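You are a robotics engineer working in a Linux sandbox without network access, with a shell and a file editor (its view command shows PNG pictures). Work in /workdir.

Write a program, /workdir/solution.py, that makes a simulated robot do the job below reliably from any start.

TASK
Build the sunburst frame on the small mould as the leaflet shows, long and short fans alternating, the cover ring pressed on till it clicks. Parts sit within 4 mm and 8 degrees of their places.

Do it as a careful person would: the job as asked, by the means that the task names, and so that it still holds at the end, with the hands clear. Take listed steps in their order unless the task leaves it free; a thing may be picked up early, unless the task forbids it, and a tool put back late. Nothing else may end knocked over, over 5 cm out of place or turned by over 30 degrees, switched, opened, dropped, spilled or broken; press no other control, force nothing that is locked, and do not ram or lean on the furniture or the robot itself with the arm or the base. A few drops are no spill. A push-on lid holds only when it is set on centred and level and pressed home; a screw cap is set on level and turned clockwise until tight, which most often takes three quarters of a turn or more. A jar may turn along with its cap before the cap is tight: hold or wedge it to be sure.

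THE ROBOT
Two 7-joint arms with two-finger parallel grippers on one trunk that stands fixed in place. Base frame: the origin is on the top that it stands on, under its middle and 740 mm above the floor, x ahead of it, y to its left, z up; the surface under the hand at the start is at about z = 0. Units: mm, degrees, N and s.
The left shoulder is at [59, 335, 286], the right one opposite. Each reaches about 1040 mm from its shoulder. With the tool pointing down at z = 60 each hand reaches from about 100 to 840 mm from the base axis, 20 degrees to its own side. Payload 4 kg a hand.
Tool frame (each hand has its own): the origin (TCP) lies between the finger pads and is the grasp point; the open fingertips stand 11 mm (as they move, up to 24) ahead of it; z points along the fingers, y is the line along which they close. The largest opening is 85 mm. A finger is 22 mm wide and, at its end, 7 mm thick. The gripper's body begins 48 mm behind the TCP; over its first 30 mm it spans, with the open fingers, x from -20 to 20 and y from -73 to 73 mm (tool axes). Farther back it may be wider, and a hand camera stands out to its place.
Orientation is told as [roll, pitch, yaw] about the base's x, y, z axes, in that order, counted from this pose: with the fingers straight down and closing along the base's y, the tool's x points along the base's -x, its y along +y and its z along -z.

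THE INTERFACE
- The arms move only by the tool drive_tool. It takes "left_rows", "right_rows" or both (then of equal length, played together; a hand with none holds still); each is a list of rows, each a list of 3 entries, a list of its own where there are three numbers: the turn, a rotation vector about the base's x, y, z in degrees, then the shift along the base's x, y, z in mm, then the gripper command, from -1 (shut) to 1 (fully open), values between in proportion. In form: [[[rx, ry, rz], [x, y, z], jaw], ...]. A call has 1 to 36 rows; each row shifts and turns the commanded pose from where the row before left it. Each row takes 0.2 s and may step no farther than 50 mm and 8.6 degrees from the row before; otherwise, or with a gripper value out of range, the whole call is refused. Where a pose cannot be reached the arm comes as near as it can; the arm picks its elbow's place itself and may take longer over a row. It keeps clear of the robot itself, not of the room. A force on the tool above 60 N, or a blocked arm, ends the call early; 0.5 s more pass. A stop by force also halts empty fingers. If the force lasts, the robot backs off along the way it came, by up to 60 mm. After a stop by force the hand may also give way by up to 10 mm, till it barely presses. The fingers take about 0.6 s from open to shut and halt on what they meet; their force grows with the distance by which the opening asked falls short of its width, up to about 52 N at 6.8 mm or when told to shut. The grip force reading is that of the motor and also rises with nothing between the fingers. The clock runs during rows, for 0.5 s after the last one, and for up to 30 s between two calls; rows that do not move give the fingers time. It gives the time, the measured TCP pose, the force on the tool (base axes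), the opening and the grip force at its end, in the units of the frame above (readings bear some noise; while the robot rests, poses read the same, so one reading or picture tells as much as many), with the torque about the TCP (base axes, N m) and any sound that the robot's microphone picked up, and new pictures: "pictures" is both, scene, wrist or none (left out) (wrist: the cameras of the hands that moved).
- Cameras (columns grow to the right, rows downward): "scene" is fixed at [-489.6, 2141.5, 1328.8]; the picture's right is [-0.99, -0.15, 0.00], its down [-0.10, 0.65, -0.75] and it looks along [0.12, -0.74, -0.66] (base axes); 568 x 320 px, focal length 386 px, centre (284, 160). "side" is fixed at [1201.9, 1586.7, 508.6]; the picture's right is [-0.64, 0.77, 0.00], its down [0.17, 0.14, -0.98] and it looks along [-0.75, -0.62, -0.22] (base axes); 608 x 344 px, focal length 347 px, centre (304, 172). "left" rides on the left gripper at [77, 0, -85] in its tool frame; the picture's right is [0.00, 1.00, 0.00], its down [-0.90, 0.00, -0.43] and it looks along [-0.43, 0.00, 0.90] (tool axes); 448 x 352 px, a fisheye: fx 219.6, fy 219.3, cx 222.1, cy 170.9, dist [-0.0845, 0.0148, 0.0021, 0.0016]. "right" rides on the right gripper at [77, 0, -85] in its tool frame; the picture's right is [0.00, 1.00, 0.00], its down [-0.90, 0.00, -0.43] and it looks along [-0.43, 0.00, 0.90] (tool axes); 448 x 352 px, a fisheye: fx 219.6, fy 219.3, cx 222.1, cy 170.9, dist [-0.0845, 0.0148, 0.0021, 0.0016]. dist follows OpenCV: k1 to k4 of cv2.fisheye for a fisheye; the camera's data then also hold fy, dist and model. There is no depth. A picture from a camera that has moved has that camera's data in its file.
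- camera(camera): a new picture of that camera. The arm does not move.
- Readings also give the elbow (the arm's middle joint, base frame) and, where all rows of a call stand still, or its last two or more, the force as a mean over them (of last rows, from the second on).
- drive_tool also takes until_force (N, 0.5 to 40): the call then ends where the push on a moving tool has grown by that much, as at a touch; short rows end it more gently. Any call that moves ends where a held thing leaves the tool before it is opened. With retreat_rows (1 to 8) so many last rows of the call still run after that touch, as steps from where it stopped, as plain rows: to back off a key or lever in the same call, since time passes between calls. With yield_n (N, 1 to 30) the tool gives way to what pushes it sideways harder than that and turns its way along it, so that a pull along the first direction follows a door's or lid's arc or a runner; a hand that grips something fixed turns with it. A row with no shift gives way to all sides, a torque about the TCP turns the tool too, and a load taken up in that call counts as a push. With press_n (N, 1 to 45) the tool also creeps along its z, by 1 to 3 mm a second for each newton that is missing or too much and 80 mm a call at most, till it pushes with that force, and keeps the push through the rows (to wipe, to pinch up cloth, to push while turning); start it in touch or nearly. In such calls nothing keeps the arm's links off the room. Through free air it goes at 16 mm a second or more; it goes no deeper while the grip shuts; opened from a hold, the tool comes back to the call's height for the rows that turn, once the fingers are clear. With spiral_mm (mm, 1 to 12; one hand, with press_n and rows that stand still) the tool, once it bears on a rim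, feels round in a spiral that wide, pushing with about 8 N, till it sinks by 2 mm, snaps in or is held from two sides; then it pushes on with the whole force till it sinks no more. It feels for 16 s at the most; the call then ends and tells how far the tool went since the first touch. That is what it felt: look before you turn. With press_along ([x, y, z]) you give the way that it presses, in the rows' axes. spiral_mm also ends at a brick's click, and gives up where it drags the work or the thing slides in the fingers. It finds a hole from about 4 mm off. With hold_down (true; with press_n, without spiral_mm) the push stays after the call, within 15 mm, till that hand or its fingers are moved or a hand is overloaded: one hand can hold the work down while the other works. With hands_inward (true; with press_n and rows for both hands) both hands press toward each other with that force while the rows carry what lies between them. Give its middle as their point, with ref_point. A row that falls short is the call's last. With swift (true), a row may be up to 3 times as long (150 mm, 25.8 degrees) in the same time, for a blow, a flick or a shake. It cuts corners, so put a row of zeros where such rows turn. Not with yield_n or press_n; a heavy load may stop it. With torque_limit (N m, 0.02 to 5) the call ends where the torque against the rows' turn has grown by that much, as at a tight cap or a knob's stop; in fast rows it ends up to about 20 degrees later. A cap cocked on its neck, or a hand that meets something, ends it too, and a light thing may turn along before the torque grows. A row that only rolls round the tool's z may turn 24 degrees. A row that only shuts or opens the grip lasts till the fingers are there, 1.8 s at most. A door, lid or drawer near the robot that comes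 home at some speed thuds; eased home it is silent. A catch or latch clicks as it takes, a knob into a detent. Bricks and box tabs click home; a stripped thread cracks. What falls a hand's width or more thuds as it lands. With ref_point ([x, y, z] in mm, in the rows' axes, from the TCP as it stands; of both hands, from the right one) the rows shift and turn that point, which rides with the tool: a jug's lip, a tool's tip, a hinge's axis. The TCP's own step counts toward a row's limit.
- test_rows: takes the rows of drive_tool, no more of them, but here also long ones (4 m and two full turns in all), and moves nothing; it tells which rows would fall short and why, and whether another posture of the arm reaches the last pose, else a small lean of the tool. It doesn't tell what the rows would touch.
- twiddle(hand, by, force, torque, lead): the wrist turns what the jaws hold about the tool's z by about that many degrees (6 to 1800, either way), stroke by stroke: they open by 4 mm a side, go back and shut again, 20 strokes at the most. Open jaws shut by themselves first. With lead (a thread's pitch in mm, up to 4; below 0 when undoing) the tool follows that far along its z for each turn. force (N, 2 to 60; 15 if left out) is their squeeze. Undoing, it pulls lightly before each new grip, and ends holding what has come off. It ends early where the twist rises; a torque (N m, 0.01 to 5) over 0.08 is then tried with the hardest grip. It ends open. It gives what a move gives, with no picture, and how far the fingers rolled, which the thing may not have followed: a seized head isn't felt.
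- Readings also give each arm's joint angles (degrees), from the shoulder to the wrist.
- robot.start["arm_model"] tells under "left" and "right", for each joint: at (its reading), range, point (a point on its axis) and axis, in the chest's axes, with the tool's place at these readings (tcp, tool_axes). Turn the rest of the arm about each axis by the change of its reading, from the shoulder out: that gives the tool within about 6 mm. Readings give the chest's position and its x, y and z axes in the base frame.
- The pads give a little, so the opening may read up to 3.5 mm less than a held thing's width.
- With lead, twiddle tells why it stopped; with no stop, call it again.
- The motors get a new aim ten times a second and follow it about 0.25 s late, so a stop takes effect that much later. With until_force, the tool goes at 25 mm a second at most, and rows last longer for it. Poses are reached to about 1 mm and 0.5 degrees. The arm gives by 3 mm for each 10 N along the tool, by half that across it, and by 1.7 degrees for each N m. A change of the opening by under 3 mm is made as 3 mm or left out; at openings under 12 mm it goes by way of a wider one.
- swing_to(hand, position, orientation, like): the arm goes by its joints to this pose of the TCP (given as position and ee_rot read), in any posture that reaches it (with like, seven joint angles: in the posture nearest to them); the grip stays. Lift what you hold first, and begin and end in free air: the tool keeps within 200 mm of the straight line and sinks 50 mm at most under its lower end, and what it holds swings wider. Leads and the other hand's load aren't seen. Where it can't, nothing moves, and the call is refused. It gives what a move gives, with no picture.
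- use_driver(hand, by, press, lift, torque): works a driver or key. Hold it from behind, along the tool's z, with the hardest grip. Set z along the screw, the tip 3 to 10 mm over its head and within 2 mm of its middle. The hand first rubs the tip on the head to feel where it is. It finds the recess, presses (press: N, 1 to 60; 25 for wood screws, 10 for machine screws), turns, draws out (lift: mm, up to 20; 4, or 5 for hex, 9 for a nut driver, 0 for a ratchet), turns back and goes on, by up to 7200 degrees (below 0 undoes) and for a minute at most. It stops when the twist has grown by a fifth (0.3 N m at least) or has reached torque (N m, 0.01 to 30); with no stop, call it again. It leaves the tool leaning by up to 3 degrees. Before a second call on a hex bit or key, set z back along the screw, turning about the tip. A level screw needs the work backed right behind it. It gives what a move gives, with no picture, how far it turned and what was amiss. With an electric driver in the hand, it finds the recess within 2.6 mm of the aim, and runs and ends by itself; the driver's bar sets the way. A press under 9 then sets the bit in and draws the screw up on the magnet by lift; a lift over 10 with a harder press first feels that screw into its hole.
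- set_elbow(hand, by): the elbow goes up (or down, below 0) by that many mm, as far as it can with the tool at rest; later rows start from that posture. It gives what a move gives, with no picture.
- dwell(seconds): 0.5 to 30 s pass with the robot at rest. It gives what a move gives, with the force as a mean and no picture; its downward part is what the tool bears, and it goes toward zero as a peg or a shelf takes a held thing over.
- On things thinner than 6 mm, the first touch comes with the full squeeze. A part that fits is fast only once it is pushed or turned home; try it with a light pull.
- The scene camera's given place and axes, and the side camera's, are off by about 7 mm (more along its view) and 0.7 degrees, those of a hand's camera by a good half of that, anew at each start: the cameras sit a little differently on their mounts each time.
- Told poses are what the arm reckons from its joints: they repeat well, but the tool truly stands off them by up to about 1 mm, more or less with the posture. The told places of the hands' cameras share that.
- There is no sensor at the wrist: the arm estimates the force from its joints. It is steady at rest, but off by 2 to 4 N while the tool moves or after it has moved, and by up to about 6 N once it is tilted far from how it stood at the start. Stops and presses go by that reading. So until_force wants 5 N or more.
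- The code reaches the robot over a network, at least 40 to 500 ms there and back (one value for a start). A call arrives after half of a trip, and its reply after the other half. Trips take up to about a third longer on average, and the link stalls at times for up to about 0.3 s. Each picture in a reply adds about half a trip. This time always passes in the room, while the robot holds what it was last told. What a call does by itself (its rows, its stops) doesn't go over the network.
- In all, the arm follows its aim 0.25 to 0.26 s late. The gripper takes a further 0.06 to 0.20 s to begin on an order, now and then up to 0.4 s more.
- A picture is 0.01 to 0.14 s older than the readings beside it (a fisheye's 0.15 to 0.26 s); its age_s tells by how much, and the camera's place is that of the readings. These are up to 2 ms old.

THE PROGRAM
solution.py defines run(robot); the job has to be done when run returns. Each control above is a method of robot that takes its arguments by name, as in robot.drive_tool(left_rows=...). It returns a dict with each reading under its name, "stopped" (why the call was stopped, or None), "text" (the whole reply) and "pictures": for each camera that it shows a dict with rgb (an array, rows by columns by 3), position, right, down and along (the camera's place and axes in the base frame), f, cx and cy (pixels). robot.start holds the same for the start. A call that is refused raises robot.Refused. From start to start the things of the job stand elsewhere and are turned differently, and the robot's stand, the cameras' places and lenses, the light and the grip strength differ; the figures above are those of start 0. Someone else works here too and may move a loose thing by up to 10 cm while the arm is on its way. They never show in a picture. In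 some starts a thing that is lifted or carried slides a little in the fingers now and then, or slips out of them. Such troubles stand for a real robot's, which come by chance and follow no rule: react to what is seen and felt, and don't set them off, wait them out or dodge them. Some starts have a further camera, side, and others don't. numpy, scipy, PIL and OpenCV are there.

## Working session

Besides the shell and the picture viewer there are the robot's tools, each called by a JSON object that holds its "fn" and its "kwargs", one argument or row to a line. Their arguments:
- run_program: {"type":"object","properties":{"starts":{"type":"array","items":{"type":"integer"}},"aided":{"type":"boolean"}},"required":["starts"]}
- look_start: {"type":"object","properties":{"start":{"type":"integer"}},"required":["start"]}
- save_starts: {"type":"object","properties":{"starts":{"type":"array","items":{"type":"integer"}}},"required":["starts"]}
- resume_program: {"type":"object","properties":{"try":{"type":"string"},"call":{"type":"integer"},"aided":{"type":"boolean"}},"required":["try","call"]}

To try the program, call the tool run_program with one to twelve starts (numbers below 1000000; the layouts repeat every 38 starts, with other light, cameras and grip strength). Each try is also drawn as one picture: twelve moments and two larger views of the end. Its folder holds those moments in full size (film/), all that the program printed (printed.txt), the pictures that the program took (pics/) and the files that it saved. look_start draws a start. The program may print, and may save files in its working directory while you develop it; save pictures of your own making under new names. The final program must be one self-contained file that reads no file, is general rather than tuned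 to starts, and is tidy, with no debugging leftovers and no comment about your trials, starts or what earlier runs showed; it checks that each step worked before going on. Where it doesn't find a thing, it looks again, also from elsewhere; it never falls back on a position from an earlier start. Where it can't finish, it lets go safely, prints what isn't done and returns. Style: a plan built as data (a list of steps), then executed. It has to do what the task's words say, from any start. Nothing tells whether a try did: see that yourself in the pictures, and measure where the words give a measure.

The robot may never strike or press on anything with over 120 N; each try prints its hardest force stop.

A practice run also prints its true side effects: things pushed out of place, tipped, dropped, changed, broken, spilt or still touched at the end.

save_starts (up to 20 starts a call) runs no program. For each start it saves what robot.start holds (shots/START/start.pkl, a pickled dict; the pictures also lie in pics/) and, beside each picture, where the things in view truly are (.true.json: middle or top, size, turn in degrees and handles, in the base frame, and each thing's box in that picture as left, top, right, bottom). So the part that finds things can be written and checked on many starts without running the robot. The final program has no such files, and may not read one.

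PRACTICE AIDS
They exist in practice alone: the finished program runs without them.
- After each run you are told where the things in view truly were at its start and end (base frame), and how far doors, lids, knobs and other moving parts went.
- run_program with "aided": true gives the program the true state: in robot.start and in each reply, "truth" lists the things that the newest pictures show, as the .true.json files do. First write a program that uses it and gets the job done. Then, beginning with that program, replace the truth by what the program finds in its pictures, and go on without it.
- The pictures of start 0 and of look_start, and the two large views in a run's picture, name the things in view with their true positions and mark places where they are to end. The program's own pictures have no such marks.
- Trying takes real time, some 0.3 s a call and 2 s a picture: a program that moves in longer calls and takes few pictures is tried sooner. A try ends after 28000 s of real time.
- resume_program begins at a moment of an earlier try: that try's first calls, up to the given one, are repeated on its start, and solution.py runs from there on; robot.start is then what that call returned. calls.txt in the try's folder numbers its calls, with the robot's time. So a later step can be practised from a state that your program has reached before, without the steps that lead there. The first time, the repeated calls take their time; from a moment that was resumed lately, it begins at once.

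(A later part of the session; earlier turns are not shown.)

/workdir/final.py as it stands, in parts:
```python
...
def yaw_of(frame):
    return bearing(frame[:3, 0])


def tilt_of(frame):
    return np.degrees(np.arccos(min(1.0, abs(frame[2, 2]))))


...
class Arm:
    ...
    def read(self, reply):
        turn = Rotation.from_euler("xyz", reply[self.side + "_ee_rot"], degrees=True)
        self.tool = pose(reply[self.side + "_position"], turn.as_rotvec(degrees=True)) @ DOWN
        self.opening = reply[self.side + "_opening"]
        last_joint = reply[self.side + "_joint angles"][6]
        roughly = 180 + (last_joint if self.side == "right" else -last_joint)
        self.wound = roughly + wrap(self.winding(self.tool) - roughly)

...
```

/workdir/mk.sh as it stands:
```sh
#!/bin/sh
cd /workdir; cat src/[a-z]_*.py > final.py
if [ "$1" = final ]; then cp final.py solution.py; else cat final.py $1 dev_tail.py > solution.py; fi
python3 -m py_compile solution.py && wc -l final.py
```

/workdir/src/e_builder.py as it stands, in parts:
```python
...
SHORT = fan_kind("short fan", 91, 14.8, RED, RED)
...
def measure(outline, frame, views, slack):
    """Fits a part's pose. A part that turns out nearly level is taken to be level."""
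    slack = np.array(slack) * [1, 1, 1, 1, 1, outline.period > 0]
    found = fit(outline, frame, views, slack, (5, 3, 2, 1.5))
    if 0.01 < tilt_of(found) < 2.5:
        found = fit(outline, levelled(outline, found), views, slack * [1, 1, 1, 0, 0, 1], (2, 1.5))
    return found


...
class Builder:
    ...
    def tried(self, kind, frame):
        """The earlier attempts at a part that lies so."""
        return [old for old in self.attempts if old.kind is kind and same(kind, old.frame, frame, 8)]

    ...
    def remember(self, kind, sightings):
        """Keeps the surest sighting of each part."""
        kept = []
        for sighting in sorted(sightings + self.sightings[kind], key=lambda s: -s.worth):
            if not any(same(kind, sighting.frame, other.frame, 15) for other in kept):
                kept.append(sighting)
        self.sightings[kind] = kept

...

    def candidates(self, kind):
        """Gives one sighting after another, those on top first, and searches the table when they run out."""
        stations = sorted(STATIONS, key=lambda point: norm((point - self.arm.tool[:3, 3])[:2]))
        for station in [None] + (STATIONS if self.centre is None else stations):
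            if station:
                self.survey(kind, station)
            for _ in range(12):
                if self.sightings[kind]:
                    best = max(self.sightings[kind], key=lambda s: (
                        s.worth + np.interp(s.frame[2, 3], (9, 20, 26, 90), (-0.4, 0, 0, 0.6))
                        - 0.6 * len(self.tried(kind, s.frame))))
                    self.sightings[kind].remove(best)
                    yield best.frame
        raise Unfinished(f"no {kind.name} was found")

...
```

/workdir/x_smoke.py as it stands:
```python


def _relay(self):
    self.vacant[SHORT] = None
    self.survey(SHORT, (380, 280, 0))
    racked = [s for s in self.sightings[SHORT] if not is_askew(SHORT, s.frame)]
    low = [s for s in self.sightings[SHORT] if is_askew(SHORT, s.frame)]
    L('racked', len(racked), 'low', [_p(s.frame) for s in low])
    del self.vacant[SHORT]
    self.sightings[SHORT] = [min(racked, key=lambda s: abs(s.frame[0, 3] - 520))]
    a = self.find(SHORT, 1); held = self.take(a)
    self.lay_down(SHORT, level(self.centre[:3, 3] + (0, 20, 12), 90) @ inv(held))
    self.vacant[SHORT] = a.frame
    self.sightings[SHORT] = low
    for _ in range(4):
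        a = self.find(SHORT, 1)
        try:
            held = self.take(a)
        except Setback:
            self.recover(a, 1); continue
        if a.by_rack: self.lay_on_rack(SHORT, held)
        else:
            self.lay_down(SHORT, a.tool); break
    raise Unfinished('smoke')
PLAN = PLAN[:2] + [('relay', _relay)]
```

```bash
cd /workdir; for s in 10 13 26 27 29 30 33 34; do echo == $s; grep -h "^mount\|refused\|setback\|^racked" runs/013_start$s/log.txt | cut -c1-130; grep -h "^take" -A12 runs/013_start$s/log.txt | grep "^take\|until_force=8\|op 1[01]\.[0-9]  *$" | grep -v " n[3-9] \[\| n1[0-9] \[" | cut -c1-130 | tail -n +3; done; grep swing runs/013_start27/log.txt
```

```text
== 10
mount left [-1.53  2.02 -2.83] [ 0.347  0.268 -0.112] [505.1 -20.5 57.0 y0.0 t0.0] 0.93 0.93 0.82 0.87 0.91 0.83
mount right [-2.36  2.34  2.8 ] [-0.52   0.267  0.219] [505.1 -20.8 57.0 y0.0 t0.0] 0.80 0.84 0.86 0.90 0.91 0.96
racked 7 low ['[509.0 299.7 17.3 y89.6 t0.0]', '[349.3 404.8 8.5 y-97.0 t0.0]', '[333.1 320.8 4.3 y80.3 t0.0]']
  #51 t123 l n2 [551.2, 337.1, 37.2] [0.0, -0.1, 89.8] Fz -0.4 op 11.5  
  #54 t132 l n14 until_force=6 [505.7, 36.6, 83.6] [-0.1, 0.2, 90.2] Fz 3.8 op 11.5  
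take short fan [508.9 299.3 17.1 y89.6 t2.8] [37.0 0.0 16.7 y180.0 t0.0] False
  #62 t144 l n9 until_force=8 [509.2, 336.3, 35.7] [0.0, -2.7, 89.3] Fz -0.4 op 24.1  
  #63 t146 l n2 [509.3, 336.3, 35.7] [0.0, -2.7, 89.4] Fz -0.3 op 11.5  
== 13
mount left [ 2.39 -2.69  6.94] [-0.023  0.214  0.078] [554.7 -19.3 57.0 y0.0 t0.0] 0.94 0.96 0.83 0.89 0.96 0.82
mount right [ 0.69 -0.47 -2.55] [-0.769 -0.149 -0.247] [554.7 -18.9 57.0 y0.0 t0.0] 0.85 0.91 0.90 0.91 0.96 0.96
racked 10 low ['[372.6 397.7 8.9 y-69.5 t0.0]', '[729.9 315.9 14.1 y90.6 t0.0]', '[477.2 322.4 6.7 y179.4 t0.0]']
  #51 t128 l n2 [516.6, 336.9, 35.6] [0.0, -2.4, 90.2] Fz 2.6 op 11.6  
  #55 t139 l n14 until_force=6 [554.2, 38.4, 81.9] [-0.2, 0.0, 90.1] Fz 3.1 op 11.6  
take short fan [726.7 300.7 21.1 y90.0 t0.0] [37.0 0.0 16.7 y180.0 t0.0] False
  #67 t160 l n9 until_force=8 [726.7, 337.7, 37.0] [0.2, 0.0, 90.1] Fz 2.6 op 24.1  
== 26
mount left [ 3.09 -0.35 -4.  ] [-0.478 -0.085 -0.187] [554.4 -19.7 57.0 y0.0 t0.0] 0.94 0.95 0.79 0.87 0.86 0.86
mount right [-1.11  0.26  9.49] [-0.175 -0.146  0.027] [553.7 -20.1 57.0 y0.0 t0.0] 0.84 0.92 0.88 0.90 0.95 0.97
racked 5 low ['[726.5 303.0 11.1 y90.4 t0.0]', '[684.1 301.5 12.0 y90.5 t0.0]', '[402.0 285.3 6.8 y97.0 t0.0]', '[641.3 301.1 11.1
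  #51 t122 l n2 [517.3, 338.0, 38.2] [0.0, 0.1, 90.1] Fz -0.2 op 11.5  
  #54 t131 l n14 until_force=6 [555.5, 38.4, 84.5] [0.0, 0.3, 90.1] Fz 2.8 op 11.5  
take short fan [684.5 300.3 17.3 y90.4 t2.9] [37.0 0.0 16.7 y180.0 t0.0] False
  #62 t144 l n9 until_force=8 [684.4, 336.2, 35.5] [0.0, -3.0, 90.6] Fz 0.2 op 24.0  
  #63 t146 l n2 [684.6, 336.6, 35.9] [-0.1, -3.0, 90.6] Fz 0.2 op 11.5  
== 27
mount left [-1.9  -1.3   1.72] [-0.272  0.297 -0.272] [554.4 -19.5 57.0 y0.0 t0.0] 0.95 0.95 0.80 0.90 0.95 0.84
mount right [ 0.77  2.04 -5.28] [ 0.204 -0.08   0.099] [554.6 -19.0 57.0 y0.0 t0.0] 0.86 0.93 0.90 0.91 0.98 0.97
racked 6 low ['[391.4 305.4 5.5 y96.6 t0.0]', '[558.4 301.1 17.7 y90.2 t0.0]', '[730.9 304.9 13.2 y90.4 t0.0]']
  #51 t133 l n2 [517.0, 336.4, 36.0] [0.1, -2.8, 90.0] Fz 3.8 op 11.7  
  #55 t144 l n14 until_force=6 [555.2, 38.7, 82.1] [0.1, 0.1, 89.9] Fz 1.1 op 11.7  
take short fan [558.6 300.4 17.2 y90.1 t3.0] [37.0 0.0 16.7 y180.0 t0.0] False
  #63 t158 l n9 until_force=8 [558.0, 336.7, 35.2] [-0.1, -3.1, 89.9] Fz 2.5 op 24.0  
  #64 t160 l n2 [558.1, 336.6, 35.4] [-0.1, -3.1, 89.9] Fz 2.8 op 11.7  
== 29
mount left [-0.6   0.12 -0.96] [-0.071 -0.359  0.094] [554.3 -20.6 57.0 y0.0 t0.0] 0.93 0.93 0.81 0.88 0.94 0.87
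mount right [-1.35 -0.49 -2.16] [-0.095  0.321 -0.448] [554.7 -20.0 57.0 y0.0 t0.0] 0.86 0.92 0.89 0.91 0.95 0.96
racked 5 low ['[726.4 299.2 10.6 y90.9 t0.0]', '[683.3 298.1 11.6 y90.4 t0.0]', '[349.8 350.5 6.0 y6.5 t0.0]', '[640.7 297.4 11.4 
  #54 t136 l n14 until_force=6 [555.0, 36.4, 83.9] [-0.2, 0.1, 89.8] Fz 3.5 op 11.6  
take short fan [684.6 299.4 20.9 y89.9 t0.0] [37.0 0.0 16.7 y180.0 t0.0] False
  #62 t150 l n9 until_force=8 [684.7, 336.0, 37.0] [0.1, -0.2, 89.7] Fz 0.6 op 24.0  
  #63 t151 l n2 [684.8, 336.0, 37.4] [0.0, -0.2, 89.7] Fz 1.0 op 11.6  
== 30
mount left [-3.21 -3.37 -1.73] [0.052 0.512 0.235] [503.9 -20.6 57.0 y0.0 t0.0] 0.92 0.95 0.86 0.90 0.92 0.87
mount right [-0.12  3.44  0.01] [-0.456  0.02  -0.146] [503.9 -19.9 57.0 y0.0 t0.0] 0.84 0.88 0.88 0.90 0.93 0.98
racked 18 low ['[392.3 354.2 8.6 y-168.4 t0.0]', '[550.0 299.8 17.7 y89.9 t0.0]', '[430.7 381.7 8.7 y-168.3 t0.0]', '[336.4 343.2 
  #53 t142 l n2 [550.7, 336.8, 37.6] [0.0, 0.1, 89.9] Fz -0.3 op 11.6  
take short fan [508.3 299.6 20.9 y90.0 t0.0] [37.0 0.0 16.7 y180.0 t0.0] False
  #66 t175 l n9 until_force=8 [508.5, 335.7, 37.1] [0.1, -0.1, 89.8] Fz 0.1 op 24.1  
  #67 t176 l n2 [508.5, 336.0, 37.5] [0.1, -0.1, 89.8] Fz 0.4 op 11.9  
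== 33
mount left [ 2.75 -3.34 -6.4 ] [ 0.091 -0.02  -0.166] [454.8 -70.3 57.0 y0.0 t0.0] 0.92 0.97 0.83 0.85 0.93 0.81
mount right [-3.43 -1.83 -4.79] [-0.261  0.208 -0.377] [454.3 -70.6 57.0 y0.0 t0.0] 0.81 0.87 0.79 0.85 0.91 0.96
racked 8 low ['[458.0 249.9 17.2 y89.4 t0.0]', '[415.5 250.2 17.2 y89.3 t0.0]', '[298.4 265.0 7.7 y99.0 t0.0]', '[396.7 -331.6 7.6
  #54 t125 l n14 until_force=6 [453.5, -13.1, 84.6] [-0.1, 0.1, 89.7] Fz 3.3 op 11.8  
take short fan [458.4 249.6 20.9 y89.8 t0.0] [37.0 0.0 16.7 y180.0 t0.0] False
  #62 t136 l n9 until_force=8 [458.4, 287.2, 37.1] [0.1, -0.2, 89.6] Fz 0.8 op 23.9  
  #63 t138 l n2 [458.6, 287.0, 37.1] [-0.1, 0.1, 90.0] Fz 0.1 op 11.8  
== 34
mount left [ 3.89  1.14 -4.92] [-0.412 -0.309  0.202] [554.7 -18.9 57.0 y0.0 t0.0] 0.94 0.95 0.87 0.90 0.95 0.84
mount right [ 1.95  2.46 -7.43] [-0.225  0.284  0.221] [554.4 -18.7 57.0 y0.0 t0.0] 0.86 0.93 0.91 0.92 0.97 0.97
racked 8 low ['[350.6 300.8 7.3 y20.2 t0.0]', '[727.5 303.7 11.2 y90.6 t0.0]', '[642.4 302.9 11.4 y89.8 t0.0]', '[684.8 302.7 11.8
take short fan [726.5 300.5 17.2 y90.0 t3.1] [37.0 0.0 16.7 y180.0 t0.0] False
  #62 t136 l n9 until_force=8 [726.1, 336.8, 34.9] [-0.2, -3.0, 90.0] Fz 0.9 op 24.0  
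  #63 t137 l n2 [726.2, 336.8, 35.9] [-0.2, -3.0, 90.0] Fz 0.7 op 11.6  
  #67 t146 l n14 until_force=6 [727.1, 336.4, 35.6] [0.2, -3.1, 89.8] Fz 3.5 op 11.6  
  #2 t7 swing right [392.5, -554.5, 360.0] [-0.1, -0.2, 180.0] [-30.2, 12.1, 5.1, 82.9, -1.0, 85.2, 35.3] None
  #4 t17 swing left [393.9, 546.6, 360.1] [0.0, 0.2, 179.9] [-30.6, 11.4, 3.3, 83.8, -0.7, 84.7, 34.0] None
  #24 t72 swing left [393.8, 546.7, 360.0] [0.0, 0.2, -179.8] [-30.9, 11.5, 3.0, 83.8, -0.7, 84.6, 33.7] None
  #38 t106 swing right [392.4, -555.2, 360.3] [-0.1, -0.1, 179.9] [-31.9, 12.1, 3.0, 82.9, -0.6, 85.2, 34.9] None
  #72 t180 swing left [393.4, 547.1, 359.8] [0.1, 0.0, -179.7] [-32.7, 11.7, 0.8, 83.5, -0.2, 84.9, 33.2] None
```

```bash
cd /workdir && python3 - <<'E'
def sub(path, old, new):
    s=open(path).read(); assert s.count(old)==1, (path, old, s.count(old))
    open(path,'w').write(s.replace(old,new))
E_='src/e_builder.py'
sub(E_,'if 0.01 < tilt_of(found) < 2.5:','if 0.01 < tilt_of(found) < 4:')
sub(E_,'''                    best = max(self.sightings[kind], key=lambda s: (
                        s.worth + np.interp(s.frame[2, 3], (9, 20, 26, 90), (-0.4, 0, 0, 0.6))
                        - 0.6 * len(self.tried(kind, s.frame))))
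''','''                    best = max(self.sightings[kind], key=lambda sighting: self.rank(kind, sighting))
''')
sub(E_,'''    def candidates(self, kind):
        """Gives one sighting after another, those on top first, and searches the table when they run out."""
''','''    def rank(self, kind, sighting):
        """Parts on top come first, and a fan on the table waits till a place on the rack is free."""
        z = sighting.frame[2, 3]
        waits = kind.is_fan and z < 10 and kind not in self.vacant
        return sighting.worth + max(0, z - 26) / 100 - 0.6 * (waits + len(self.tried(kind, sighting.frame)))

    def candidates(self, kind):
        """Gives one sighting after another, and searches the table when they run out."""
''')
sub('x_smoke.py','''    self.sightings[SHORT] = low
''','''    self.sightings[SHORT] = [s for s in low if abs(yaw_of(s.frame) - 90) > 4 and s.frame[1, 3] > 200]
    self.remember = lambda kind, ss: Builder.remember(self, kind, [s for s in ss if abs(yaw_of(s.frame) - 90) > 4 or s.worth > 2])
''')
E
./mk.sh x_smoke.py
```

```text
1109 final.py
```

{"fn": "run_program", "kwargs": {
  "starts": [10,13,26,27,29,30,33,34]
}}

```text
start 10: the program ran to its end; ended at 247 s after 114 calls; force stops 0; side effects: none; picture: runs/014_start10/film.png
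truly, at the start (base frame, mm): outer hoop middle [478.0, -342.0, 15.0], turned 90.0 degrees; slotted ring middle [478.0, -342.0, 18.0], turned 90.0 degrees; long ray fan middle [677.0, 215.0, 22.0], turned 90.0 degrees; long ray fan middle [635.0, 215.0, 22.0], turned 90.0 degrees; long ray fan middle [593.0, 215.0, 22.0], turned 90.0 degrees; long ray fan middle [551.0, 215.0, 22.0], turned 90.0 degrees; long ray fan middle [509.0, 215.0, 22.0], turned 90.0 degrees; long ray fan middle [467.0, 215.0, 22.0], turned 90.0 degrees; long ray fan middle [425.0, 215.0, 22.0], turned 90.0 degrees; long ray fan middle [383.0, 215.0, 22.0], turned 90.0 degrees; short ray fan middle [677.0, 345.0, 22.0], turned 90.0 degrees; short ray fan middle [635.0, 345.0, 22.0], turned 90.0 degrees; short ray fan middle [593.0, 345.0, 22.0], turned 90.0 degrees; short ray fan middle [551.0, 345.0, 22.0], turned 90.0 degrees; short ray fan middle [509.0, 345.0, 22.0], turned 90.0 degrees; short ray fan middle [467.0, 345.0, 22.0], turned 90.0 degrees
truly, at the end (base frame, mm): outer hoop middle [478.0, -342.0, 15.0], turned 90.0 degrees; slotted ring middle [478.0, -342.0, 18.0], turned 90.0 degrees; long ray fan middle [677.0, 215.0, 22.0], turned 90.0 degrees; long ray fan middle [635.0, 215.0, 22.0], turned 90.0 degrees; long ray fan middle [593.0, 215.0, 22.0], turned 90.0 degrees; long ray fan middle [551.0, 215.0, 22.0], turned 90.0 degrees; long ray fan middle [509.0, 215.0, 22.0], turned 90.0 degrees; long ray fan middle [467.0, 215.0, 22.0], turned 90.0 degrees; long ray fan middle [425.0, 215.0, 22.0], turned 90.0 degrees; long ray fan middle [383.0, 216.0, 22.0], turned 90.0 degrees; short ray fan middle [677.0, 345.0, 22.0], turned 90.0 degrees; short ray fan middle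 [635.0, 345.0, 22.0], turned 90.0 degrees; short ray fan middle [593.0, 345.0, 22.0], turned 90.0 degrees; short ray fan middle [551.0, 345.0, 22.0], turned 90.0 degrees; short ray fan middle [506.0, 46.0, 64.0], turned 91.0 degrees; short ray fan middle [467.0, 345.0, 22.0], turned 90.0 degrees
Stopped: smoke. Not done: relay

start 13: the program ran to its end; ended at 212 s after 89 calls; force stops 0; side effects: none; picture: runs/014_start13/film.png
truly, at the start (base frame, mm): outer hoop middle [528.0, -342.0, 15.0], turned 90.0 degrees; slotted ring middle [528.0, -342.0, 18.0], turned 90.0 degrees; long ray fan middle [727.0, 216.0, 22.0], turned 90.0 degrees; long ray fan middle [685.0, 216.0, 22.0], turned 90.0 degrees; long ray fan middle [643.0, 216.0, 22.0], turned 90.0 degrees; long ray fan middle [601.0, 216.0, 22.0], turned 90.0 degrees; long ray fan middle [559.0, 216.0, 22.0], turned 90.0 degrees; long ray fan middle [517.0, 216.0, 22.0], turned 90.0 degrees; long ray fan middle [475.0, 216.0, 22.0], turned 90.0 degrees; long ray fan middle [433.0, 216.0, 22.0], turned 90.0 degrees; short ray fan middle [727.0, 346.0, 22.0], turned 90.0 degrees; short ray fan middle [685.0, 346.0, 22.0], turned 90.0 degrees; short ray fan middle [643.0, 346.0, 22.0], turned 90.0 degrees; short ray fan middle [601.0, 346.0, 22.0], turned 90.0 degrees; short ray fan middle [559.0, 346.0, 22.0], turned 90.0 degrees; short ray fan middle [517.0, 346.0, 22.0], turned 90.0 degrees
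truly, at the end (base frame, mm): outer hoop middle [528.0, -342.0, 15.0], turned 90.0 degrees; slotted ring middle [528.0, -342.0, 18.0], turned 90.0 degrees; long ray fan middle [727.0, 216.0, 22.0], turned 90.0 degrees; long ray fan middle [685.0, 216.0, 22.0], turned 90.0 degrees; long ray fan middle [643.0, 216.0, 22.0], turned 90.0 degrees; long ray fan middle [601.0, 216.0, 22.0], turned 90.0 degrees; long ray fan middle [559.0, 216.0, 22.0], turned 90.0 degrees; long ray fan middle [517.0, 216.0, 22.0], turned 90.0 degrees; long ray fan middle [475.0, 216.0, 22.0], turned 90.0 degrees; long ray fan middle [433.0, 216.0, 22.0], turned 90.0 degrees; short ray fan middle [727.0, 346.0, 22.0], turned 90.0 degrees; short ray fan middle [685.0, 346.0, 22.0], turned 90.0 degrees; short ray fan middle [643.0, 346.0, 22.0], turned 90.0 degrees; short ray fan middle [601.0, 346.0, 22.0], turned 90.0 degrees; short ray fan middle [559.0, 346.0, 22.0], turned 90.0 degrees; short ray fan middle [555.0, 48.0, 64.0], turned 89.0 degrees
Stopped: smoke. Not done: relay

start 26: the program ran to its end; ended at 209 s after 93 calls; force stops 0; side effects: none; picture: runs/014_start26/film.png
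truly, at the start (base frame, mm): outer hoop middle [528.0, -342.0, 15.0], turned 90.0 degrees; slotted ring middle [528.0, -342.0, 18.0], turned 90.0 degrees; long ray fan middle [727.0, 216.0, 22.0], turned 90.0 degrees; long ray fan middle [685.0, 216.0, 22.0], turned 90.0 degrees; long ray fan middle [643.0, 216.0, 22.0], turned 90.0 degrees; long ray fan middle [601.0, 216.0, 22.0], turned 90.0 degrees; long ray fan middle [559.0, 216.0, 22.0], turned 90.0 degrees; long ray fan middle [517.0, 216.0, 22.0], turned 90.0 degrees; long ray fan middle [475.0, 216.0, 22.0], turned 90.0 degrees; long ray fan middle [433.0, 216.0, 22.0], turned 90.0 degrees; short ray fan middle [727.0, 346.0, 22.0], turned 90.0 degrees; short ray fan middle [685.0, 346.0, 22.0], turned 90.0 degrees; short ray fan middle [643.0, 346.0, 22.0], turned 90.0 degrees; short ray fan middle [601.0, 346.0, 22.0], turned 90.0 degrees; short ray fan middle [559.0, 346.0, 22.0], turned 90.0 degrees; short ray fan middle [517.0, 346.0, 22.0], turned 90.0 degrees
truly, at the end (base frame, mm): outer hoop middle [528.0, -342.0, 15.0], turned 90.0 degrees; slotted ring middle [528.0, -342.0, 18.0], turned 90.0 degrees; long ray fan middle [727.0, 216.0, 22.0], turned 90.0 degrees; long ray fan middle [685.0, 216.0, 22.0], turned 90.0 degrees; long ray fan middle [643.0, 216.0, 22.0], turned 90.0 degrees; long ray fan middle [601.0, 216.0, 22.0], turned 90.0 degrees; long ray fan middle [559.0, 216.0, 22.0], turned 90.0 degrees; long ray fan middle [517.0, 216.0, 22.0], turned 90.0 degrees; long ray fan middle [475.0, 216.0, 22.0], turned 90.0 degrees; long ray fan middle [433.0, 216.0, 22.0], turned 90.0 degrees; short ray fan middle [727.0, 346.0, 22.0], turned 90.0 degrees; short ray fan middle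 [685.0, 346.0, 22.0], turned 90.0 degrees; short ray fan middle [643.0, 346.0, 22.0], turned 90.0 degrees; short ray fan middle [601.0, 346.0, 22.0], turned 90.0 degrees; short ray fan middle [554.0, 46.0, 64.0], turned 89.0 degrees; short ray fan middle [517.0, 346.0, 22.0], turned 90.0 degrees
Stopped: smoke. Not done: relay

start 27: the program ran to its end; ended at 344 s after 152 calls; force stops 0; side effects: none; picture: runs/014_start27/film.png
truly, at the start (base frame, mm): outer hoop middle [528.0, -342.0, 15.0], turned 90.0 degrees; slotted ring middle [528.0, -342.0, 18.0], turned 90.0 degrees; long ray fan middle [727.0, 216.0, 22.0], turned 90.0 degrees; long ray fan middle [685.0, 216.0, 22.0], turned 90.0 degrees; long ray fan middle [643.0, 216.0, 22.0], turned 90.0 degrees; long ray fan middle [601.0, 216.0, 22.0], turned 90.0 degrees; long ray fan middle [559.0, 216.0, 22.0], turned 90.0 degrees; long ray fan middle [517.0, 216.0, 22.0], turned 90.0 degrees; long ray fan middle [475.0, 216.0, 22.0], turned 90.0 degrees; long ray fan middle [433.0, 216.0, 22.0], turned 90.0 degrees; short ray fan middle [727.0, 346.0, 22.0], turned 90.0 degrees; short ray fan middle [685.0, 346.0, 22.0], turned 90.0 degrees; short ray fan middle [643.0, 346.0, 22.0], turned 90.0 degrees; short ray fan middle [601.0, 346.0, 22.0], turned 90.0 degrees; short ray fan middle [559.0, 346.0, 22.0], turned 90.0 degrees; short ray fan middle [517.0, 346.0, 22.0], turned 90.0 degrees
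truly, at the end (base frame, mm): outer hoop middle [528.0, -342.0, 15.0], turned 90.0 degrees; slotted ring middle [528.0, -342.0, 18.0], turned 90.0 degrees; long ray fan middle [727.0, 216.0, 22.0], turned 90.0 degrees; long ray fan middle [685.0, 216.0, 22.0], turned 90.0 degrees; long ray fan middle [643.0, 216.0, 22.0], turned 90.0 degrees; long ray fan middle [601.0, 216.0, 22.0], turned 90.0 degrees; long ray fan middle [559.0, 216.0, 22.0], turned 90.0 degrees; long ray fan middle [517.0, 216.0, 22.0], turned 90.0 degrees; long ray fan middle [475.0, 216.0, 22.0], turned 90.0 degrees; long ray fan middle [433.0, 216.0, 22.0], turned 90.0 degrees; short ray fan middle [727.0, 346.0, 22.0], turned 90.0 degrees; short ray fan middle [685.0, 346.0, 22.0], turned 90.0 degrees; short ray fan middle [643.0, 346.0, 22.0], turned 90.0 degrees; short ray fan middle [601.0, 346.0, 22.0], turned 90.0 degrees; short ray fan middle [559.0, 346.0, 22.0], turned 90.0 degrees; short ray fan middle [554.0, 47.0, 64.0], turned 90.0 degrees
Stopped: smoke. Not done: relay

start 29: the program ran to its end; ended at 201 s after 87 calls; force stops 0; side effects: none; picture: runs/014_start29/film.png
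truly, at the start (base frame, mm): outer hoop middle [528.0, -342.0, 15.0], turned 90.0 degrees; slotted ring middle [528.0, -342.0, 18.0], turned 90.0 degrees; long ray fan middle [727.0, 215.0, 22.0], turned 90.0 degrees; long ray fan middle [685.0, 215.0, 22.0], turned 90.0 degrees; long ray fan middle [643.0, 215.0, 22.0], turned 90.0 degrees; long ray fan middle [601.0, 215.0, 22.0], turned 90.0 degrees; long ray fan middle [559.0, 215.0, 22.0], turned 90.0 degrees; long ray fan middle [517.0, 215.0, 22.0], turned 90.0 degrees; long ray fan middle [475.0, 215.0, 22.0], turned 90.0 degrees; long ray fan middle [433.0, 215.0, 22.0], turned 90.0 degrees; short ray fan middle [727.0, 346.0, 22.0], turned 90.0 degrees; short ray fan middle [685.0, 346.0, 22.0], turned 90.0 degrees; short ray fan middle [643.0, 346.0, 22.0], turned 90.0 degrees; short ray fan middle [601.0, 345.0, 22.0], turned 90.0 degrees; short ray fan middle [559.0, 345.0, 22.0], turned 90.0 degrees; short ray fan middle [517.0, 345.0, 22.0], turned 90.0 degrees
truly, at the end (base frame, mm): outer hoop middle [528.0, -342.0, 15.0], turned 90.0 degrees; slotted ring middle [528.0, -342.0, 18.0], turned 90.0 degrees; long ray fan middle [727.0, 215.0, 22.0], turned 90.0 degrees; long ray fan middle [685.0, 215.0, 22.0], turned 90.0 degrees; long ray fan middle [643.0, 215.0, 22.0], turned 90.0 degrees; long ray fan middle [601.0, 215.0, 22.0], turned 90.0 degrees; long ray fan middle [559.0, 215.0, 22.0], turned 90.0 degrees; long ray fan middle [517.0, 215.0, 22.0], turned 90.0 degrees; long ray fan middle [475.0, 215.0, 22.0], turned 90.0 degrees; long ray fan middle [433.0, 215.0, 22.0], turned 90.0 degrees; short ray fan middle [727.0, 346.0, 22.0], turned 90.0 degrees; short ray fan middle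 [685.0, 346.0, 22.0], turned 90.0 degrees; short ray fan middle [643.0, 346.0, 22.0], turned 90.0 degrees; short ray fan middle [601.0, 345.0, 22.0], turned 90.0 degrees; short ray fan middle [559.0, 345.0, 22.0], turned 90.0 degrees; short ray fan middle [554.0, 47.0, 64.0], turned 90.0 degrees
Stopped: smoke. Not done: relay

start 30: the program ran to its end; ended at 221 s after 89 calls; force stops 0; side effects: none; picture: runs/014_start30/film.png
truly, at the start (base frame, mm): outer hoop middle [478.0, -342.0, 15.0], turned 90.0 degrees; slotted ring middle [478.0, -342.0, 18.0], turned 90.0 degrees; long ray fan middle [677.0, 216.0, 22.0], turned 90.0 degrees; long ray fan middle [635.0, 216.0, 22.0], turned 90.0 degrees; long ray fan middle [593.0, 216.0, 22.0], turned 90.0 degrees; long ray fan middle [551.0, 216.0, 22.0], turned 90.0 degrees; long ray fan middle [509.0, 216.0, 22.0], turned 90.0 degrees; long ray fan middle [467.0, 216.0, 22.0], turned 90.0 degrees; long ray fan middle [425.0, 216.0, 22.0], turned 90.0 degrees; long ray fan middle [383.0, 216.0, 22.0], turned 90.0 degrees; short ray fan middle [677.0, 346.0, 22.0], turned 90.0 degrees; short ray fan middle [635.0, 346.0, 22.0], turned 90.0 degrees; short ray fan middle [593.0, 346.0, 22.0], turned 90.0 degrees; short ray fan middle [551.0, 346.0, 22.0], turned 90.0 degrees; short ray fan middle [509.0, 346.0, 22.0], turned 90.0 degrees; short ray fan middle [467.0, 346.0, 22.0], turned 90.0 degrees
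truly, at the end (base frame, mm): outer hoop middle [478.0, -342.0, 15.0], turned 90.0 degrees; slotted ring middle [478.0, -342.0, 18.0], turned 90.0 degrees; long ray fan middle [677.0, 216.0, 22.0], turned 90.0 degrees; long ray fan middle [635.0, 216.0, 22.0], turned 90.0 degrees; long ray fan middle [593.0, 216.0, 22.0], turned 90.0 degrees; long ray fan middle [551.0, 216.0, 22.0], turned 90.0 degrees; long ray fan middle [509.0, 216.0, 22.0], turned 90.0 degrees; long ray fan middle [467.0, 216.0, 22.0], turned 90.0 degrees; long ray fan middle [425.0, 216.0, 22.0], turned 90.0 degrees; long ray fan middle [383.0, 216.0, 22.0], turned 90.0 degrees; short ray fan middle [677.0, 346.0, 22.0], turned 90.0 degrees; short ray fan middle [635.0, 346.0, 22.0], turned 90.0 degrees; short ray fan middle [593.0, 346.0, 22.0], turned 90.0 degrees; short ray fan middle [551.0, 346.0, 22.0], turned 90.0 degrees; short ray fan middle [506.0, 48.0, 64.0], turned 91.0 degrees; short ray fan middle [467.0, 346.0, 22.0], turned 90.0 degrees
Stopped: smoke. Not done: relay

start 33: the program ran to its end; ended at 282 s after 120 calls; force stops 0; side effects: none; picture: runs/014_start33/film.png
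truly, at the start (base frame, mm): outer hoop middle [428.0, -392.0, 15.0], turned 90.0 degrees; slotted ring middle [428.0, -392.0, 18.0], turned 90.0 degrees; long ray fan middle [627.0, 166.0, 22.0], turned 90.0 degrees; long ray fan middle [585.0, 166.0, 22.0], turned 90.0 degrees; long ray fan middle [543.0, 166.0, 22.0], turned 90.0 degrees; long ray fan middle [501.0, 166.0, 22.0], turned 90.0 degrees; long ray fan middle [459.0, 166.0, 22.0], turned 90.0 degrees; long ray fan middle [417.0, 166.0, 22.0], turned 90.0 degrees; long ray fan middle [375.0, 166.0, 22.0], turned 90.0 degrees; long ray fan middle [333.0, 166.0, 22.0], turned 90.0 degrees; short ray fan middle [627.0, 296.0, 22.0], turned 90.0 degrees; short ray fan middle [585.0, 296.0, 22.0], turned 90.0 degrees; short ray fan middle [543.0, 296.0, 22.0], turned 90.0 degrees; short ray fan middle [501.0, 296.0, 22.0], turned 90.0 degrees; short ray fan middle [459.0, 296.0, 22.0], turned 90.0 degrees; short ray fan middle [417.0, 296.0, 22.0], turned 90.0 degrees
truly, at the end (base frame, mm): outer hoop middle [428.0, -392.0, 15.0], turned 90.0 degrees; slotted ring middle [428.0, -392.0, 18.0], turned 90.0 degrees; long ray fan middle [627.0, 166.0, 22.0], turned 90.0 degrees; long ray fan middle [585.0, 166.0, 22.0], turned 90.0 degrees; long ray fan middle [543.0, 166.0, 22.0], turned 90.0 degrees; long ray fan middle [501.0, 166.0, 22.0], turned 90.0 degrees; long ray fan middle [459.0, 166.0, 22.0], turned 90.0 degrees; long ray fan middle [417.0, 166.0, 22.0], turned 90.0 degrees; long ray fan middle [375.0, 166.0, 22.0], turned 90.0 degrees; long ray fan middle [333.0, 166.0, 22.0], turned 90.0 degrees; short ray fan middle [627.0, 296.0, 22.0], turned 90.0 degrees; short ray fan middle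 [585.0, 296.0, 22.0], turned 90.0 degrees; short ray fan middle [543.0, 296.0, 22.0], turned 90.0 degrees; short ray fan middle [456.0, -3.0, 64.0], turned 91.0 degrees; short ray fan middle [459.0, 296.0, 22.0], turned 90.0 degrees; short ray fan middle [417.0, 296.0, 22.0], turned 90.0 degrees
Traceback (most recent call last):
  File "solution.py", line 1200, in run
    try: _run(_Rec(robot))
         ~~~~^^^^^^^^^^^^^
  File "solution.py", line 1097, in run
    action(builder, *arguments)
    ~~~~~~^^^^^^^^^^^^^^^^^^^^^
  File "solution.py", line 1119, in _relay
    self.sightings[SHORT] = [min(racked, key=lambda s: abs(s.frame[0, 3] - 520))]
                             ~~~^^^^^^^^^^^^^^^^^^^^^^^^^^^^^^^^^^^^^^^^^^^^^^^^
ValueError: min() iterable argument is empty

start 34: the program ran to its end; ended at 181 s after 87 calls; force stops 0; side effects: none; picture: runs/014_start34/film.png
truly, at the start (base frame, mm): outer hoop middle [528.0, -342.0, 15.0], turned 90.0 degrees; slotted ring middle [528.0, -342.0, 18.0], turned 90.0 degrees; long ray fan middle [727.0, 215.0, 22.0], turned 90.0 degrees; long ray fan middle [685.0, 215.0, 22.0], turned 90.0 degrees; long ray fan middle [643.0, 215.0, 22.0], turned 90.0 degrees; long ray fan middle [601.0, 215.0, 22.0], turned 90.0 degrees; long ray fan middle [559.0, 215.0, 22.0], turned 90.0 degrees; long ray fan middle [517.0, 215.0, 22.0], turned 90.0 degrees; long ray fan middle [475.0, 215.0, 22.0], turned 90.0 degrees; long ray fan middle [433.0, 215.0, 22.0], turned 90.0 degrees; short ray fan middle [727.0, 346.0, 22.0], turned 90.0 degrees; short ray fan middle [685.0, 346.0, 22.0], turned 90.0 degrees; short ray fan middle [643.0, 346.0, 22.0], turned 90.0 degrees; short ray fan middle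 [601.0, 345.0, 22.0], turned 90.0 degrees; short ray fan middle [559.0, 345.0, 22.0], turned 90.0 degrees; short ray fan middle [517.0, 345.0, 22.0], turned 90.0 degrees
truly, at the end (base frame, mm): outer hoop middle [528.0, -342.0, 15.0], turned 90.0 degrees; slotted ring middle [528.0, -342.0, 18.0], turned 90.0 degrees; long ray fan middle [727.0, 215.0, 22.0], turned 90.0 degrees; long ray fan middle [685.0, 215.0, 22.0], turned 90.0 degrees; long ray fan middle [643.0, 215.0, 22.0], turned 90.0 degrees; long ray fan middle [601.0, 215.0, 22.0], turned 90.0 degrees; long ray fan middle [559.0, 215.0, 22.0], turned 90.0 degrees; long ray fan middle [517.0, 215.0, 22.0], turned 90.0 degrees; long ray fan middle [475.0, 215.0, 22.0], turned 90.0 degrees; long ray fan middle [433.0, 215.0, 22.0], turned 90.0 degrees; short ray fan middle [727.0, 346.0, 22.0], turned 90.0 degrees; short ray fan middle [685.0, 346.0, 22.0], turned 90.0 degrees; short ray fan middle [643.0, 346.0, 22.0], turned 90.0 degrees; short ray fan middle [601.0, 345.0, 22.0], turned 90.0 degrees; short ray fan middle [559.0, 345.0, 22.0], turned 90.0 degrees; short ray fan middle [555.0, 46.0, 64.0], turned 90.0 degrees
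Stopped: smoke. Not done: relay
```

```bash
cd /workdir; for s in 10 13 26 27 29 30 33 34; do echo == $s; awk '/^lay_down/{f=1} f' runs/014_start$s/log.txt | grep "^take\|until_force\|setback\|measure find\|^lay_on\|Traceback\|Error" | cut -c1-125 | tail -n +2; done
```

```text
== 10
   measure find short fan [334.0 320.2 5.1 y80.9 t17.8] d [-0.1 -0.1  0.2] [-3.  -1.1 -0.3] sup 0.95 0.90 0.83 0.85
take short fan [334.0 320.2 5.1 y80.9 t17.8] [45.0 0.0 16.7 y180.0 t0.0] True
  #68 t160 l n9 until_force=8 [341.2, 364.5, 38.1] [0.0, -1.1, 81.0] Fz -1.0 op 18.9 stopped in row 7 (left hand): the force 
  #70 t164 l n9 until_force=8 [340.2, 354.5, 33.1] [-0.1, -1.1, 80.5] Fz -1.7 op 18.9 stopped in row 8 (left hand): the force
  #72 t167 l n9 until_force=8 [337.9, 347.9, 32.6] [0.2, -0.8, 81.1] Fz -0.7 op 18.9 stopped in row 8 (left hand): the force 
  #74 t171 l n9 until_force=8 [336.5, 337.9, 27.3] [-0.3, -1.2, 81.0] Fz 0.7 op 18.9 stopped in row 9 (left hand): the force 
  #76 t173 l n4 until_force=8 [320.9, 340.9, 27.7] [-0.2, -1.2, 81.0] Fz -2.2 op 18.9  
  ** setback the fingers did not get around the short fan
   measure find short fan [320.6 322.6 5.2 y78.5 t6.8] d [-0.1 -0.1  0.1] [-1.  -0.8 -0.1] sup 0.93 0.90 0.85 0.88
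take short fan [320.6 322.6 5.2 y78.5 t6.8] [40.2 0.0 18.0 y180.0 t8.0] True
  #94 t209 l n9 until_force=8 [329.5, 362.6, 25.4] [-0.1, 8.1, 78.4] Fz 0.0 op 18.5 stopped in row 9 (left hand): the force o
lay_on_rack short fan [37.4 -0.2 25.5 y-179.9 t8.3]
  #98 t218 l n14 until_force=6 [509.4, 340.1, 42.0] [0.0, 8.3, 89.8] Fz 0.6 op 11.8 stopped in row 14 (left hand): the force 
   measure find short fan [510.3 299.6 21.3 y90.2 t0.0] d [-0.1 -0.4  1.2] [0. 0. 0.] sup 0.96 0.96
take short fan [510.3 299.6 21.3 y90.2 t0.0] [31.5 0.0 16.7 y180.0 t0.0] False
  #106 t230 l n9 until_force=8 [510.6, 331.3, 37.3] [0.0, -0.1, 90.4] Fz -0.7 op 19.6  
  #110 t238 l n14 until_force=6 [510.4, 331.0, 37.4] [0.0, 0.0, 90.0] Fz -1.3 op 11.5 stopped in row 14 (left hand): the forc
== 13
   measure find short fan [377.2 391.7 6.1 y-73.2 t30.9] d [-0.1  0.1  0.5] [ 7.9 -1.5  0.3] sup 0.82 0.90 0.84 0.89
take short fan [377.2 391.7 6.1 y-73.2 t30.9] [37.0 0.0 16.7 y180.0 t0.0] True
  #66 t162 l n9 until_force=8 [388.1, 356.6, 32.8] [0.0, -2.4, -73.2] Fz 3.1 op 19.2 stopped in row 9 (left hand): the force 
  #68 t166 l n9 until_force=8 [385.0, 365.8, 26.9] [-0.1, -2.3, -73.3] Fz 2.5 op 19.2 stopped in row 9 (left hand): the force
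lay_on_rack short fan [27.8 -0.0 19.7 y179.9 t0.1]
  #73 t181 l n14 until_force=6 [516.7, 329.5, 45.5] [0.0, -0.1, 90.1] Fz 2.1 op 12.0 stopped in row 13 (left hand): the force
   measure find short fan [516.0 302.1 20.8 y91.1 t0.0] d [-0.1  0.1  0.8] [ 0.  0. -0.] sup 0.97 0.96
take short fan [516.0 302.1 20.8 y91.1 t0.0] [31.5 0.0 16.7 y180.0 t0.0] False
  #81 t194 l n9 until_force=8 [515.8, 333.1, 36.9] [0.0, 0.2, 91.0] Fz 1.8 op 19.2  
  #85 t203 l n14 until_force=6 [515.8, 333.5, 37.5] [0.1, -0.1, 91.0] Fz 1.9 op 11.6 stopped in row 14 (left hand): the force
== 26
   measure find short fan [380.4 378.5 6.3 y-75.8 t25.2] d [-0.   0.1  0.6] [ 6.7 -1.4  0.1] sup 0.73 0.90 0.76 0.91
take short fan [380.4 378.5 6.3 y-75.8 t25.2] [37.0 0.0 16.7 y180.0 t0.0] True
  #68 t158 l n9 until_force=8 [389.5, 343.0, 33.0] [0.3, -1.7, -75.8] Fz -0.4 op 18.7 stopped in row 9 (left hand): the force
  #70 t162 l n9 until_force=8 [386.8, 352.0, 32.4] [-0.2, -1.7, -75.7] Fz -0.1 op 18.7 stopped in row 9 (left hand): the forc
  #72 t166 l n9 until_force=8 [385.4, 360.7, 27.2] [0.0, -1.7, -75.9] Fz 0.6 op 18.7 stopped in row 9 (left hand): the force 
lay_on_rack short fan [19.1 -0.5 20.3 y179.9 t0.0]
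  #77 t181 l n14 until_force=6 [558.7, 319.2, 44.6] [0.0, -0.1, 89.9] Fz 0.0 op 11.5 stopped in row 14 (left hand): the force
   measure find short fan [556.4 299.6 20.9 y90.3 t0.0] d [-0.   0.4  1.3] [ 0.   0.  -0.2] sup 0.96 0.94
take short fan [556.4 299.6 20.9 y90.3 t0.0] [31.5 0.0 16.7 y180.0 t0.0] False
  #85 t192 l n9 until_force=8 [556.3, 331.1, 37.4] [0.0, 0.0, 90.0] Fz 0.6 op 19.2  
  #89 t201 l n14 until_force=6 [556.0, 330.9, 37.3] [0.1, 0.0, 90.5] Fz 2.4 op 11.5 stopped in row 14 (left hand): the force 
== 27
   measure find short fan [392.5 305.7 5.3 y97.3 t7.5] d [-0.1 -0.   0.1] [ 1.  -0.7  0.2] sup 0.91 0.91 0.84 0.78
take short fan [392.5 305.7 5.3 y97.3 t7.5] [37.0 0.0 16.7 y180.0 t0.0] True
  #66 t165 l n9 until_force=8 [388.9, 342.4, 33.1] [-0.1, 0.0, 97.1] Fz 3.6 op 18.7 stopped in row 8 (left hand): the force o
  #68 t169 l n9 until_force=8 [389.0, 333.6, 33.0] [-0.1, 0.0, 97.6] Fz 0.0 op 18.7 stopped in row 8 (left hand): the force o
  #70 t173 l n9 until_force=8 [389.1, 325.3, 33.1] [0.2, 0.3, 97.2] Fz 1.7 op 18.7 stopped in row 8 (left hand): the force on
  #72 t177 l n9 until_force=8 [392.1, 316.2, 33.1] [-0.2, 0.2, 97.3] Fz 1.5 op 19.1 stopped in row 9 (left hand): the force o
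  #74 t180 l n4 until_force=8 [377.2, 314.3, 35.8] [-0.6, 0.2, 97.2] Fz 4.1 op 19.1  
  ** setback the fingers did not get around the short fan
   measure find short fan [393.0 305.7 5.4 y98.3 t0.0] d [ 0.  -0.1  0.2] [0.  0.  0.1] sup 0.90 0.91 0.83 0.79
take short fan [393.0 305.7 5.4 y98.3 t0.0] [31.5 0.0 16.7 y180.0 t0.0] True
  #92 t218 l n9 until_force=8 [388.9, 336.9, 32.9] [-0.1, -0.1, 98.2] Fz 2.1 op 18.7 stopped in row 9 (left hand): the force 
  #94 t222 l n9 until_force=8 [390.3, 328.1, 33.2] [-0.1, -0.1, 98.2] Fz 3.1 op 18.7 stopped in row 8 (left hand): the force 
  #96 t226 l n9 until_force=8 [391.4, 319.1, 33.1] [-0.2, -0.1, 98.2] Fz 2.0 op 18.7 stopped in row 8 (left hand): the force 
  #98 t230 l n9 until_force=8 [390.9, 311.9, 34.3] [0.3, -0.1, 98.7] Fz 2.6 op 18.7 stopped in row 8 (left hand): the force o
  #100 t233 l n4 until_force=8 [376.4, 308.3, 36.6] [0.1, 0.0, 98.6] Fz 5.0 op 18.7  
  ** setback the fingers did not get around the short fan
   measure find short fan [396.6 306.6 4.9 y100.2 t0.0] d [ 0.  -0.   0.2] [0. 0. 0.] sup 0.84 0.89 0.88 0.82
take short fan [396.6 306.6 4.9 y100.2 t0.0] [45.0 0.0 16.7 y180.0 t0.0] True
  #118 t271 l n9 until_force=8 [389.2, 351.0, 32.9] [-0.3, 0.0, 100.4] Fz 2.6 op 19.1 stopped in row 9 (left hand): the force
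  #120 t275 l n9 until_force=8 [390.4, 341.4, 33.2] [0.2, 0.0, 99.8] Fz 1.3 op 19.1 stopped in row 8 (left hand): the force o
  #122 t279 l n9 until_force=8 [391.9, 333.3, 33.1] [0.1, 0.0, 100.4] Fz 2.4 op 19.1 stopped in row 8 (left hand): the force 
  #124 t283 l n9 until_force=8 [392.8, 325.6, 33.2] [-0.1, 0.0, 99.9] Fz 1.4 op 19.1 stopped in row 8 (left hand): the force 
  #126 t286 l n5 until_force=8 [378.1, 322.5, 34.5] [-0.1, 0.0, 99.9] Fz 0.8 op 19.1  
  ** setback the fingers did not get around the short fan
   measure find short fan [387.0 304.4 5.7 y98.0 t10.9] d [-0.2  0.   0.2] [-1.5 -1.1 -0.4] sup 0.94 0.90 0.88 0.89
take short fan [387.0 304.4 5.7 y98.0 t10.9] [45.0 0.0 16.7 y180.0 t0.0] True
  #144 t324 l n9 until_force=8 [381.8, 348.9, 24.3] [0.1, 0.4, 97.9] Fz 7.7 op 18.5  
lay_on_rack short fan [44.3 0.8 18.4 y179.9 t0.2]
  #148 t335 l n14 until_force=6 [517.9, 344.7, 41.6] [0.0, 0.0, 89.9] Fz 2.1 op 11.7 stopped in row 14 (left hand): the force
== 29
   measure find short fan [351.3 350.6 7.2 y5.7 t5.8] d [ 0.   0.1 -0. ] [ 0.5 -0.1 -0.3] sup 0.73 0.69 0.66 0.73
take short fan [351.3 350.6 7.2 y5.7 t5.8] [37.0 0.0 16.7 y180.0 t0.0] True
  #66 t158 l n9 until_force=8 [386.5, 354.5, 26.4] [-0.2, -4.7, 6.0] Fz 0.9 op 19.2  
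lay_on_rack short fan [37.0 -0.3 16.5 y179.8 t0.4]
  #71 t171 l n14 until_force=6 [516.5, 336.6, 39.5] [-0.2, -0.4, 89.5] Fz 2.6 op 11.6 stopped in row 14 (left hand): the forc
   measure find short fan [512.6 300.0 20.5 y89.3 t0.0] d [-0.1  0.3  1. ] [ 0.   0.  -0.1] sup 0.96 0.96
take short fan [512.6 300.0 20.5 y89.3 t0.0] [31.5 0.0 16.7 y180.0 t0.0] False
  #79 t183 l n9 until_force=8 [512.8, 331.6, 37.0] [0.2, 0.0, 89.6] Fz -0.6 op 19.2  
  #83 t192 l n14 until_force=6 [513.1, 331.6, 37.4] [0.1, 0.1, 89.2] Fz 1.5 op 11.6 stopped in row 14 (left hand): the force 
== 30
   measure find short fan [388.3 349.4 22.7 y-171.9 t13.1] d [-0.2 -0.   0.2] [-0.3 -0.2 -0.1] sup 0.92 0.92 0.87 0.96
take short fan [388.3 349.4 22.7 y-171.9 t13.1] [30.6 0.0 18.8 y180.0 t16.0] True
  #68 t175 l n9 until_force=8 [354.9, 344.9, 33.9] [-0.2, -3.1, -172.2] Fz 0.4 op 19.1  
lay_on_rack short fan [34.3 0.3 9.4 y179.8 t16.3]
  #73 t189 l n14 until_force=6 [508.6, 330.2, 40.4] [0.1, -16.4, 89.8] Fz 1.8 op 11.9 stopped in row 14 (left hand): the forc
   measure find short fan [508.2 298.9 21.1 y90.0 t0.0] d [-0.1  0.1  1. ] [ 0.   0.  -0.1] sup 0.97 0.90
take short fan [508.2 298.9 21.1 y90.0 t0.0] [31.5 0.0 16.7 y180.0 t0.0] False
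  #81 t202 l n9 until_force=8 [508.0, 330.3, 36.8] [0.2, 0.1, 90.0] Fz 1.6 op 19.5  
  #85 t211 l n14 until_force=6 [508.3, 330.3, 37.1] [-0.1, 0.1, 90.0] Fz 1.2 op 11.6 stopped in row 14 (left hand): the force
== 33
   measure find short fan [297.3 265.1 4.7 y99.5 t7.1] d [-0.   0.1  0. ] [ 1.  -0.1  0. ] sup 0.80 0.85 0.80 0.25
  ** setback the short fan was not where it had been seen
   measure find short fan [297.5 262.8 5.3 y99.8 t6.4] d [ 0.2 -0.1 -0.6] [ 0.3 -0.1  0. ] sup 0.76 0.75 0.76 0.82
take short fan [297.5 262.8 5.3 y99.8 t6.4] [31.5 0.0 16.7 y180.0 t0.0] False
  #112 t262 r n9 until_force=8 [292.4, 293.4, 33.2] [-0.1, -1.9, 99.5] Fz 1.2 op 19.8 stopped in row 9 (right hand): the forc
  ** setback the fingers did not get around the short fan
Traceback (most recent call last):
ValueError: min() iterable argument is empty
== 34
   measure find short fan [352.1 300.5 6.0 y19.7 t5.1] d [-0.1  0.3  0.4] [-0.6 -1.   0.1] sup 0.97 0.73 0.91 0.96
take short fan [352.1 300.5 6.0 y19.7 t5.1] [37.0 0.0 16.7 y180.0 t0.0] True
  #66 t142 l n9 until_force=8 [385.8, 312.7, 25.8] [-0.1, -5.0, 19.7] Fz 0.4 op 19.2  
lay_on_rack short fan [37.3 -0.1 16.5 y-180.0 t0.1]
  #71 t154 l n14 until_force=6 [516.2, 338.3, 38.2] [-0.1, 0.2, 90.1] Fz 0.4 op 11.6 stopped in row 14 (left hand): the force
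   measure find short fan [516.6 301.3 20.9 y90.0 t0.0] d [-0.   0.2  0.5] [ 0.  0. -0.] sup 0.97 0.96
take short fan [516.6 301.3 20.9 y90.0 t0.0] [31.5 0.0 16.7 y180.0 t0.0] False
  #79 t165 l n9 until_force=8 [516.8, 332.8, 36.7] [0.1, -0.1, 90.0] Fz -1.3 op 19.2  
  #83 t173 l n14 until_force=6 [517.5, 332.8, 37.7] [0.1, -0.1, 90.0] Fz 0.4 op 11.6 stopped in row 14 (left hand): the force
```

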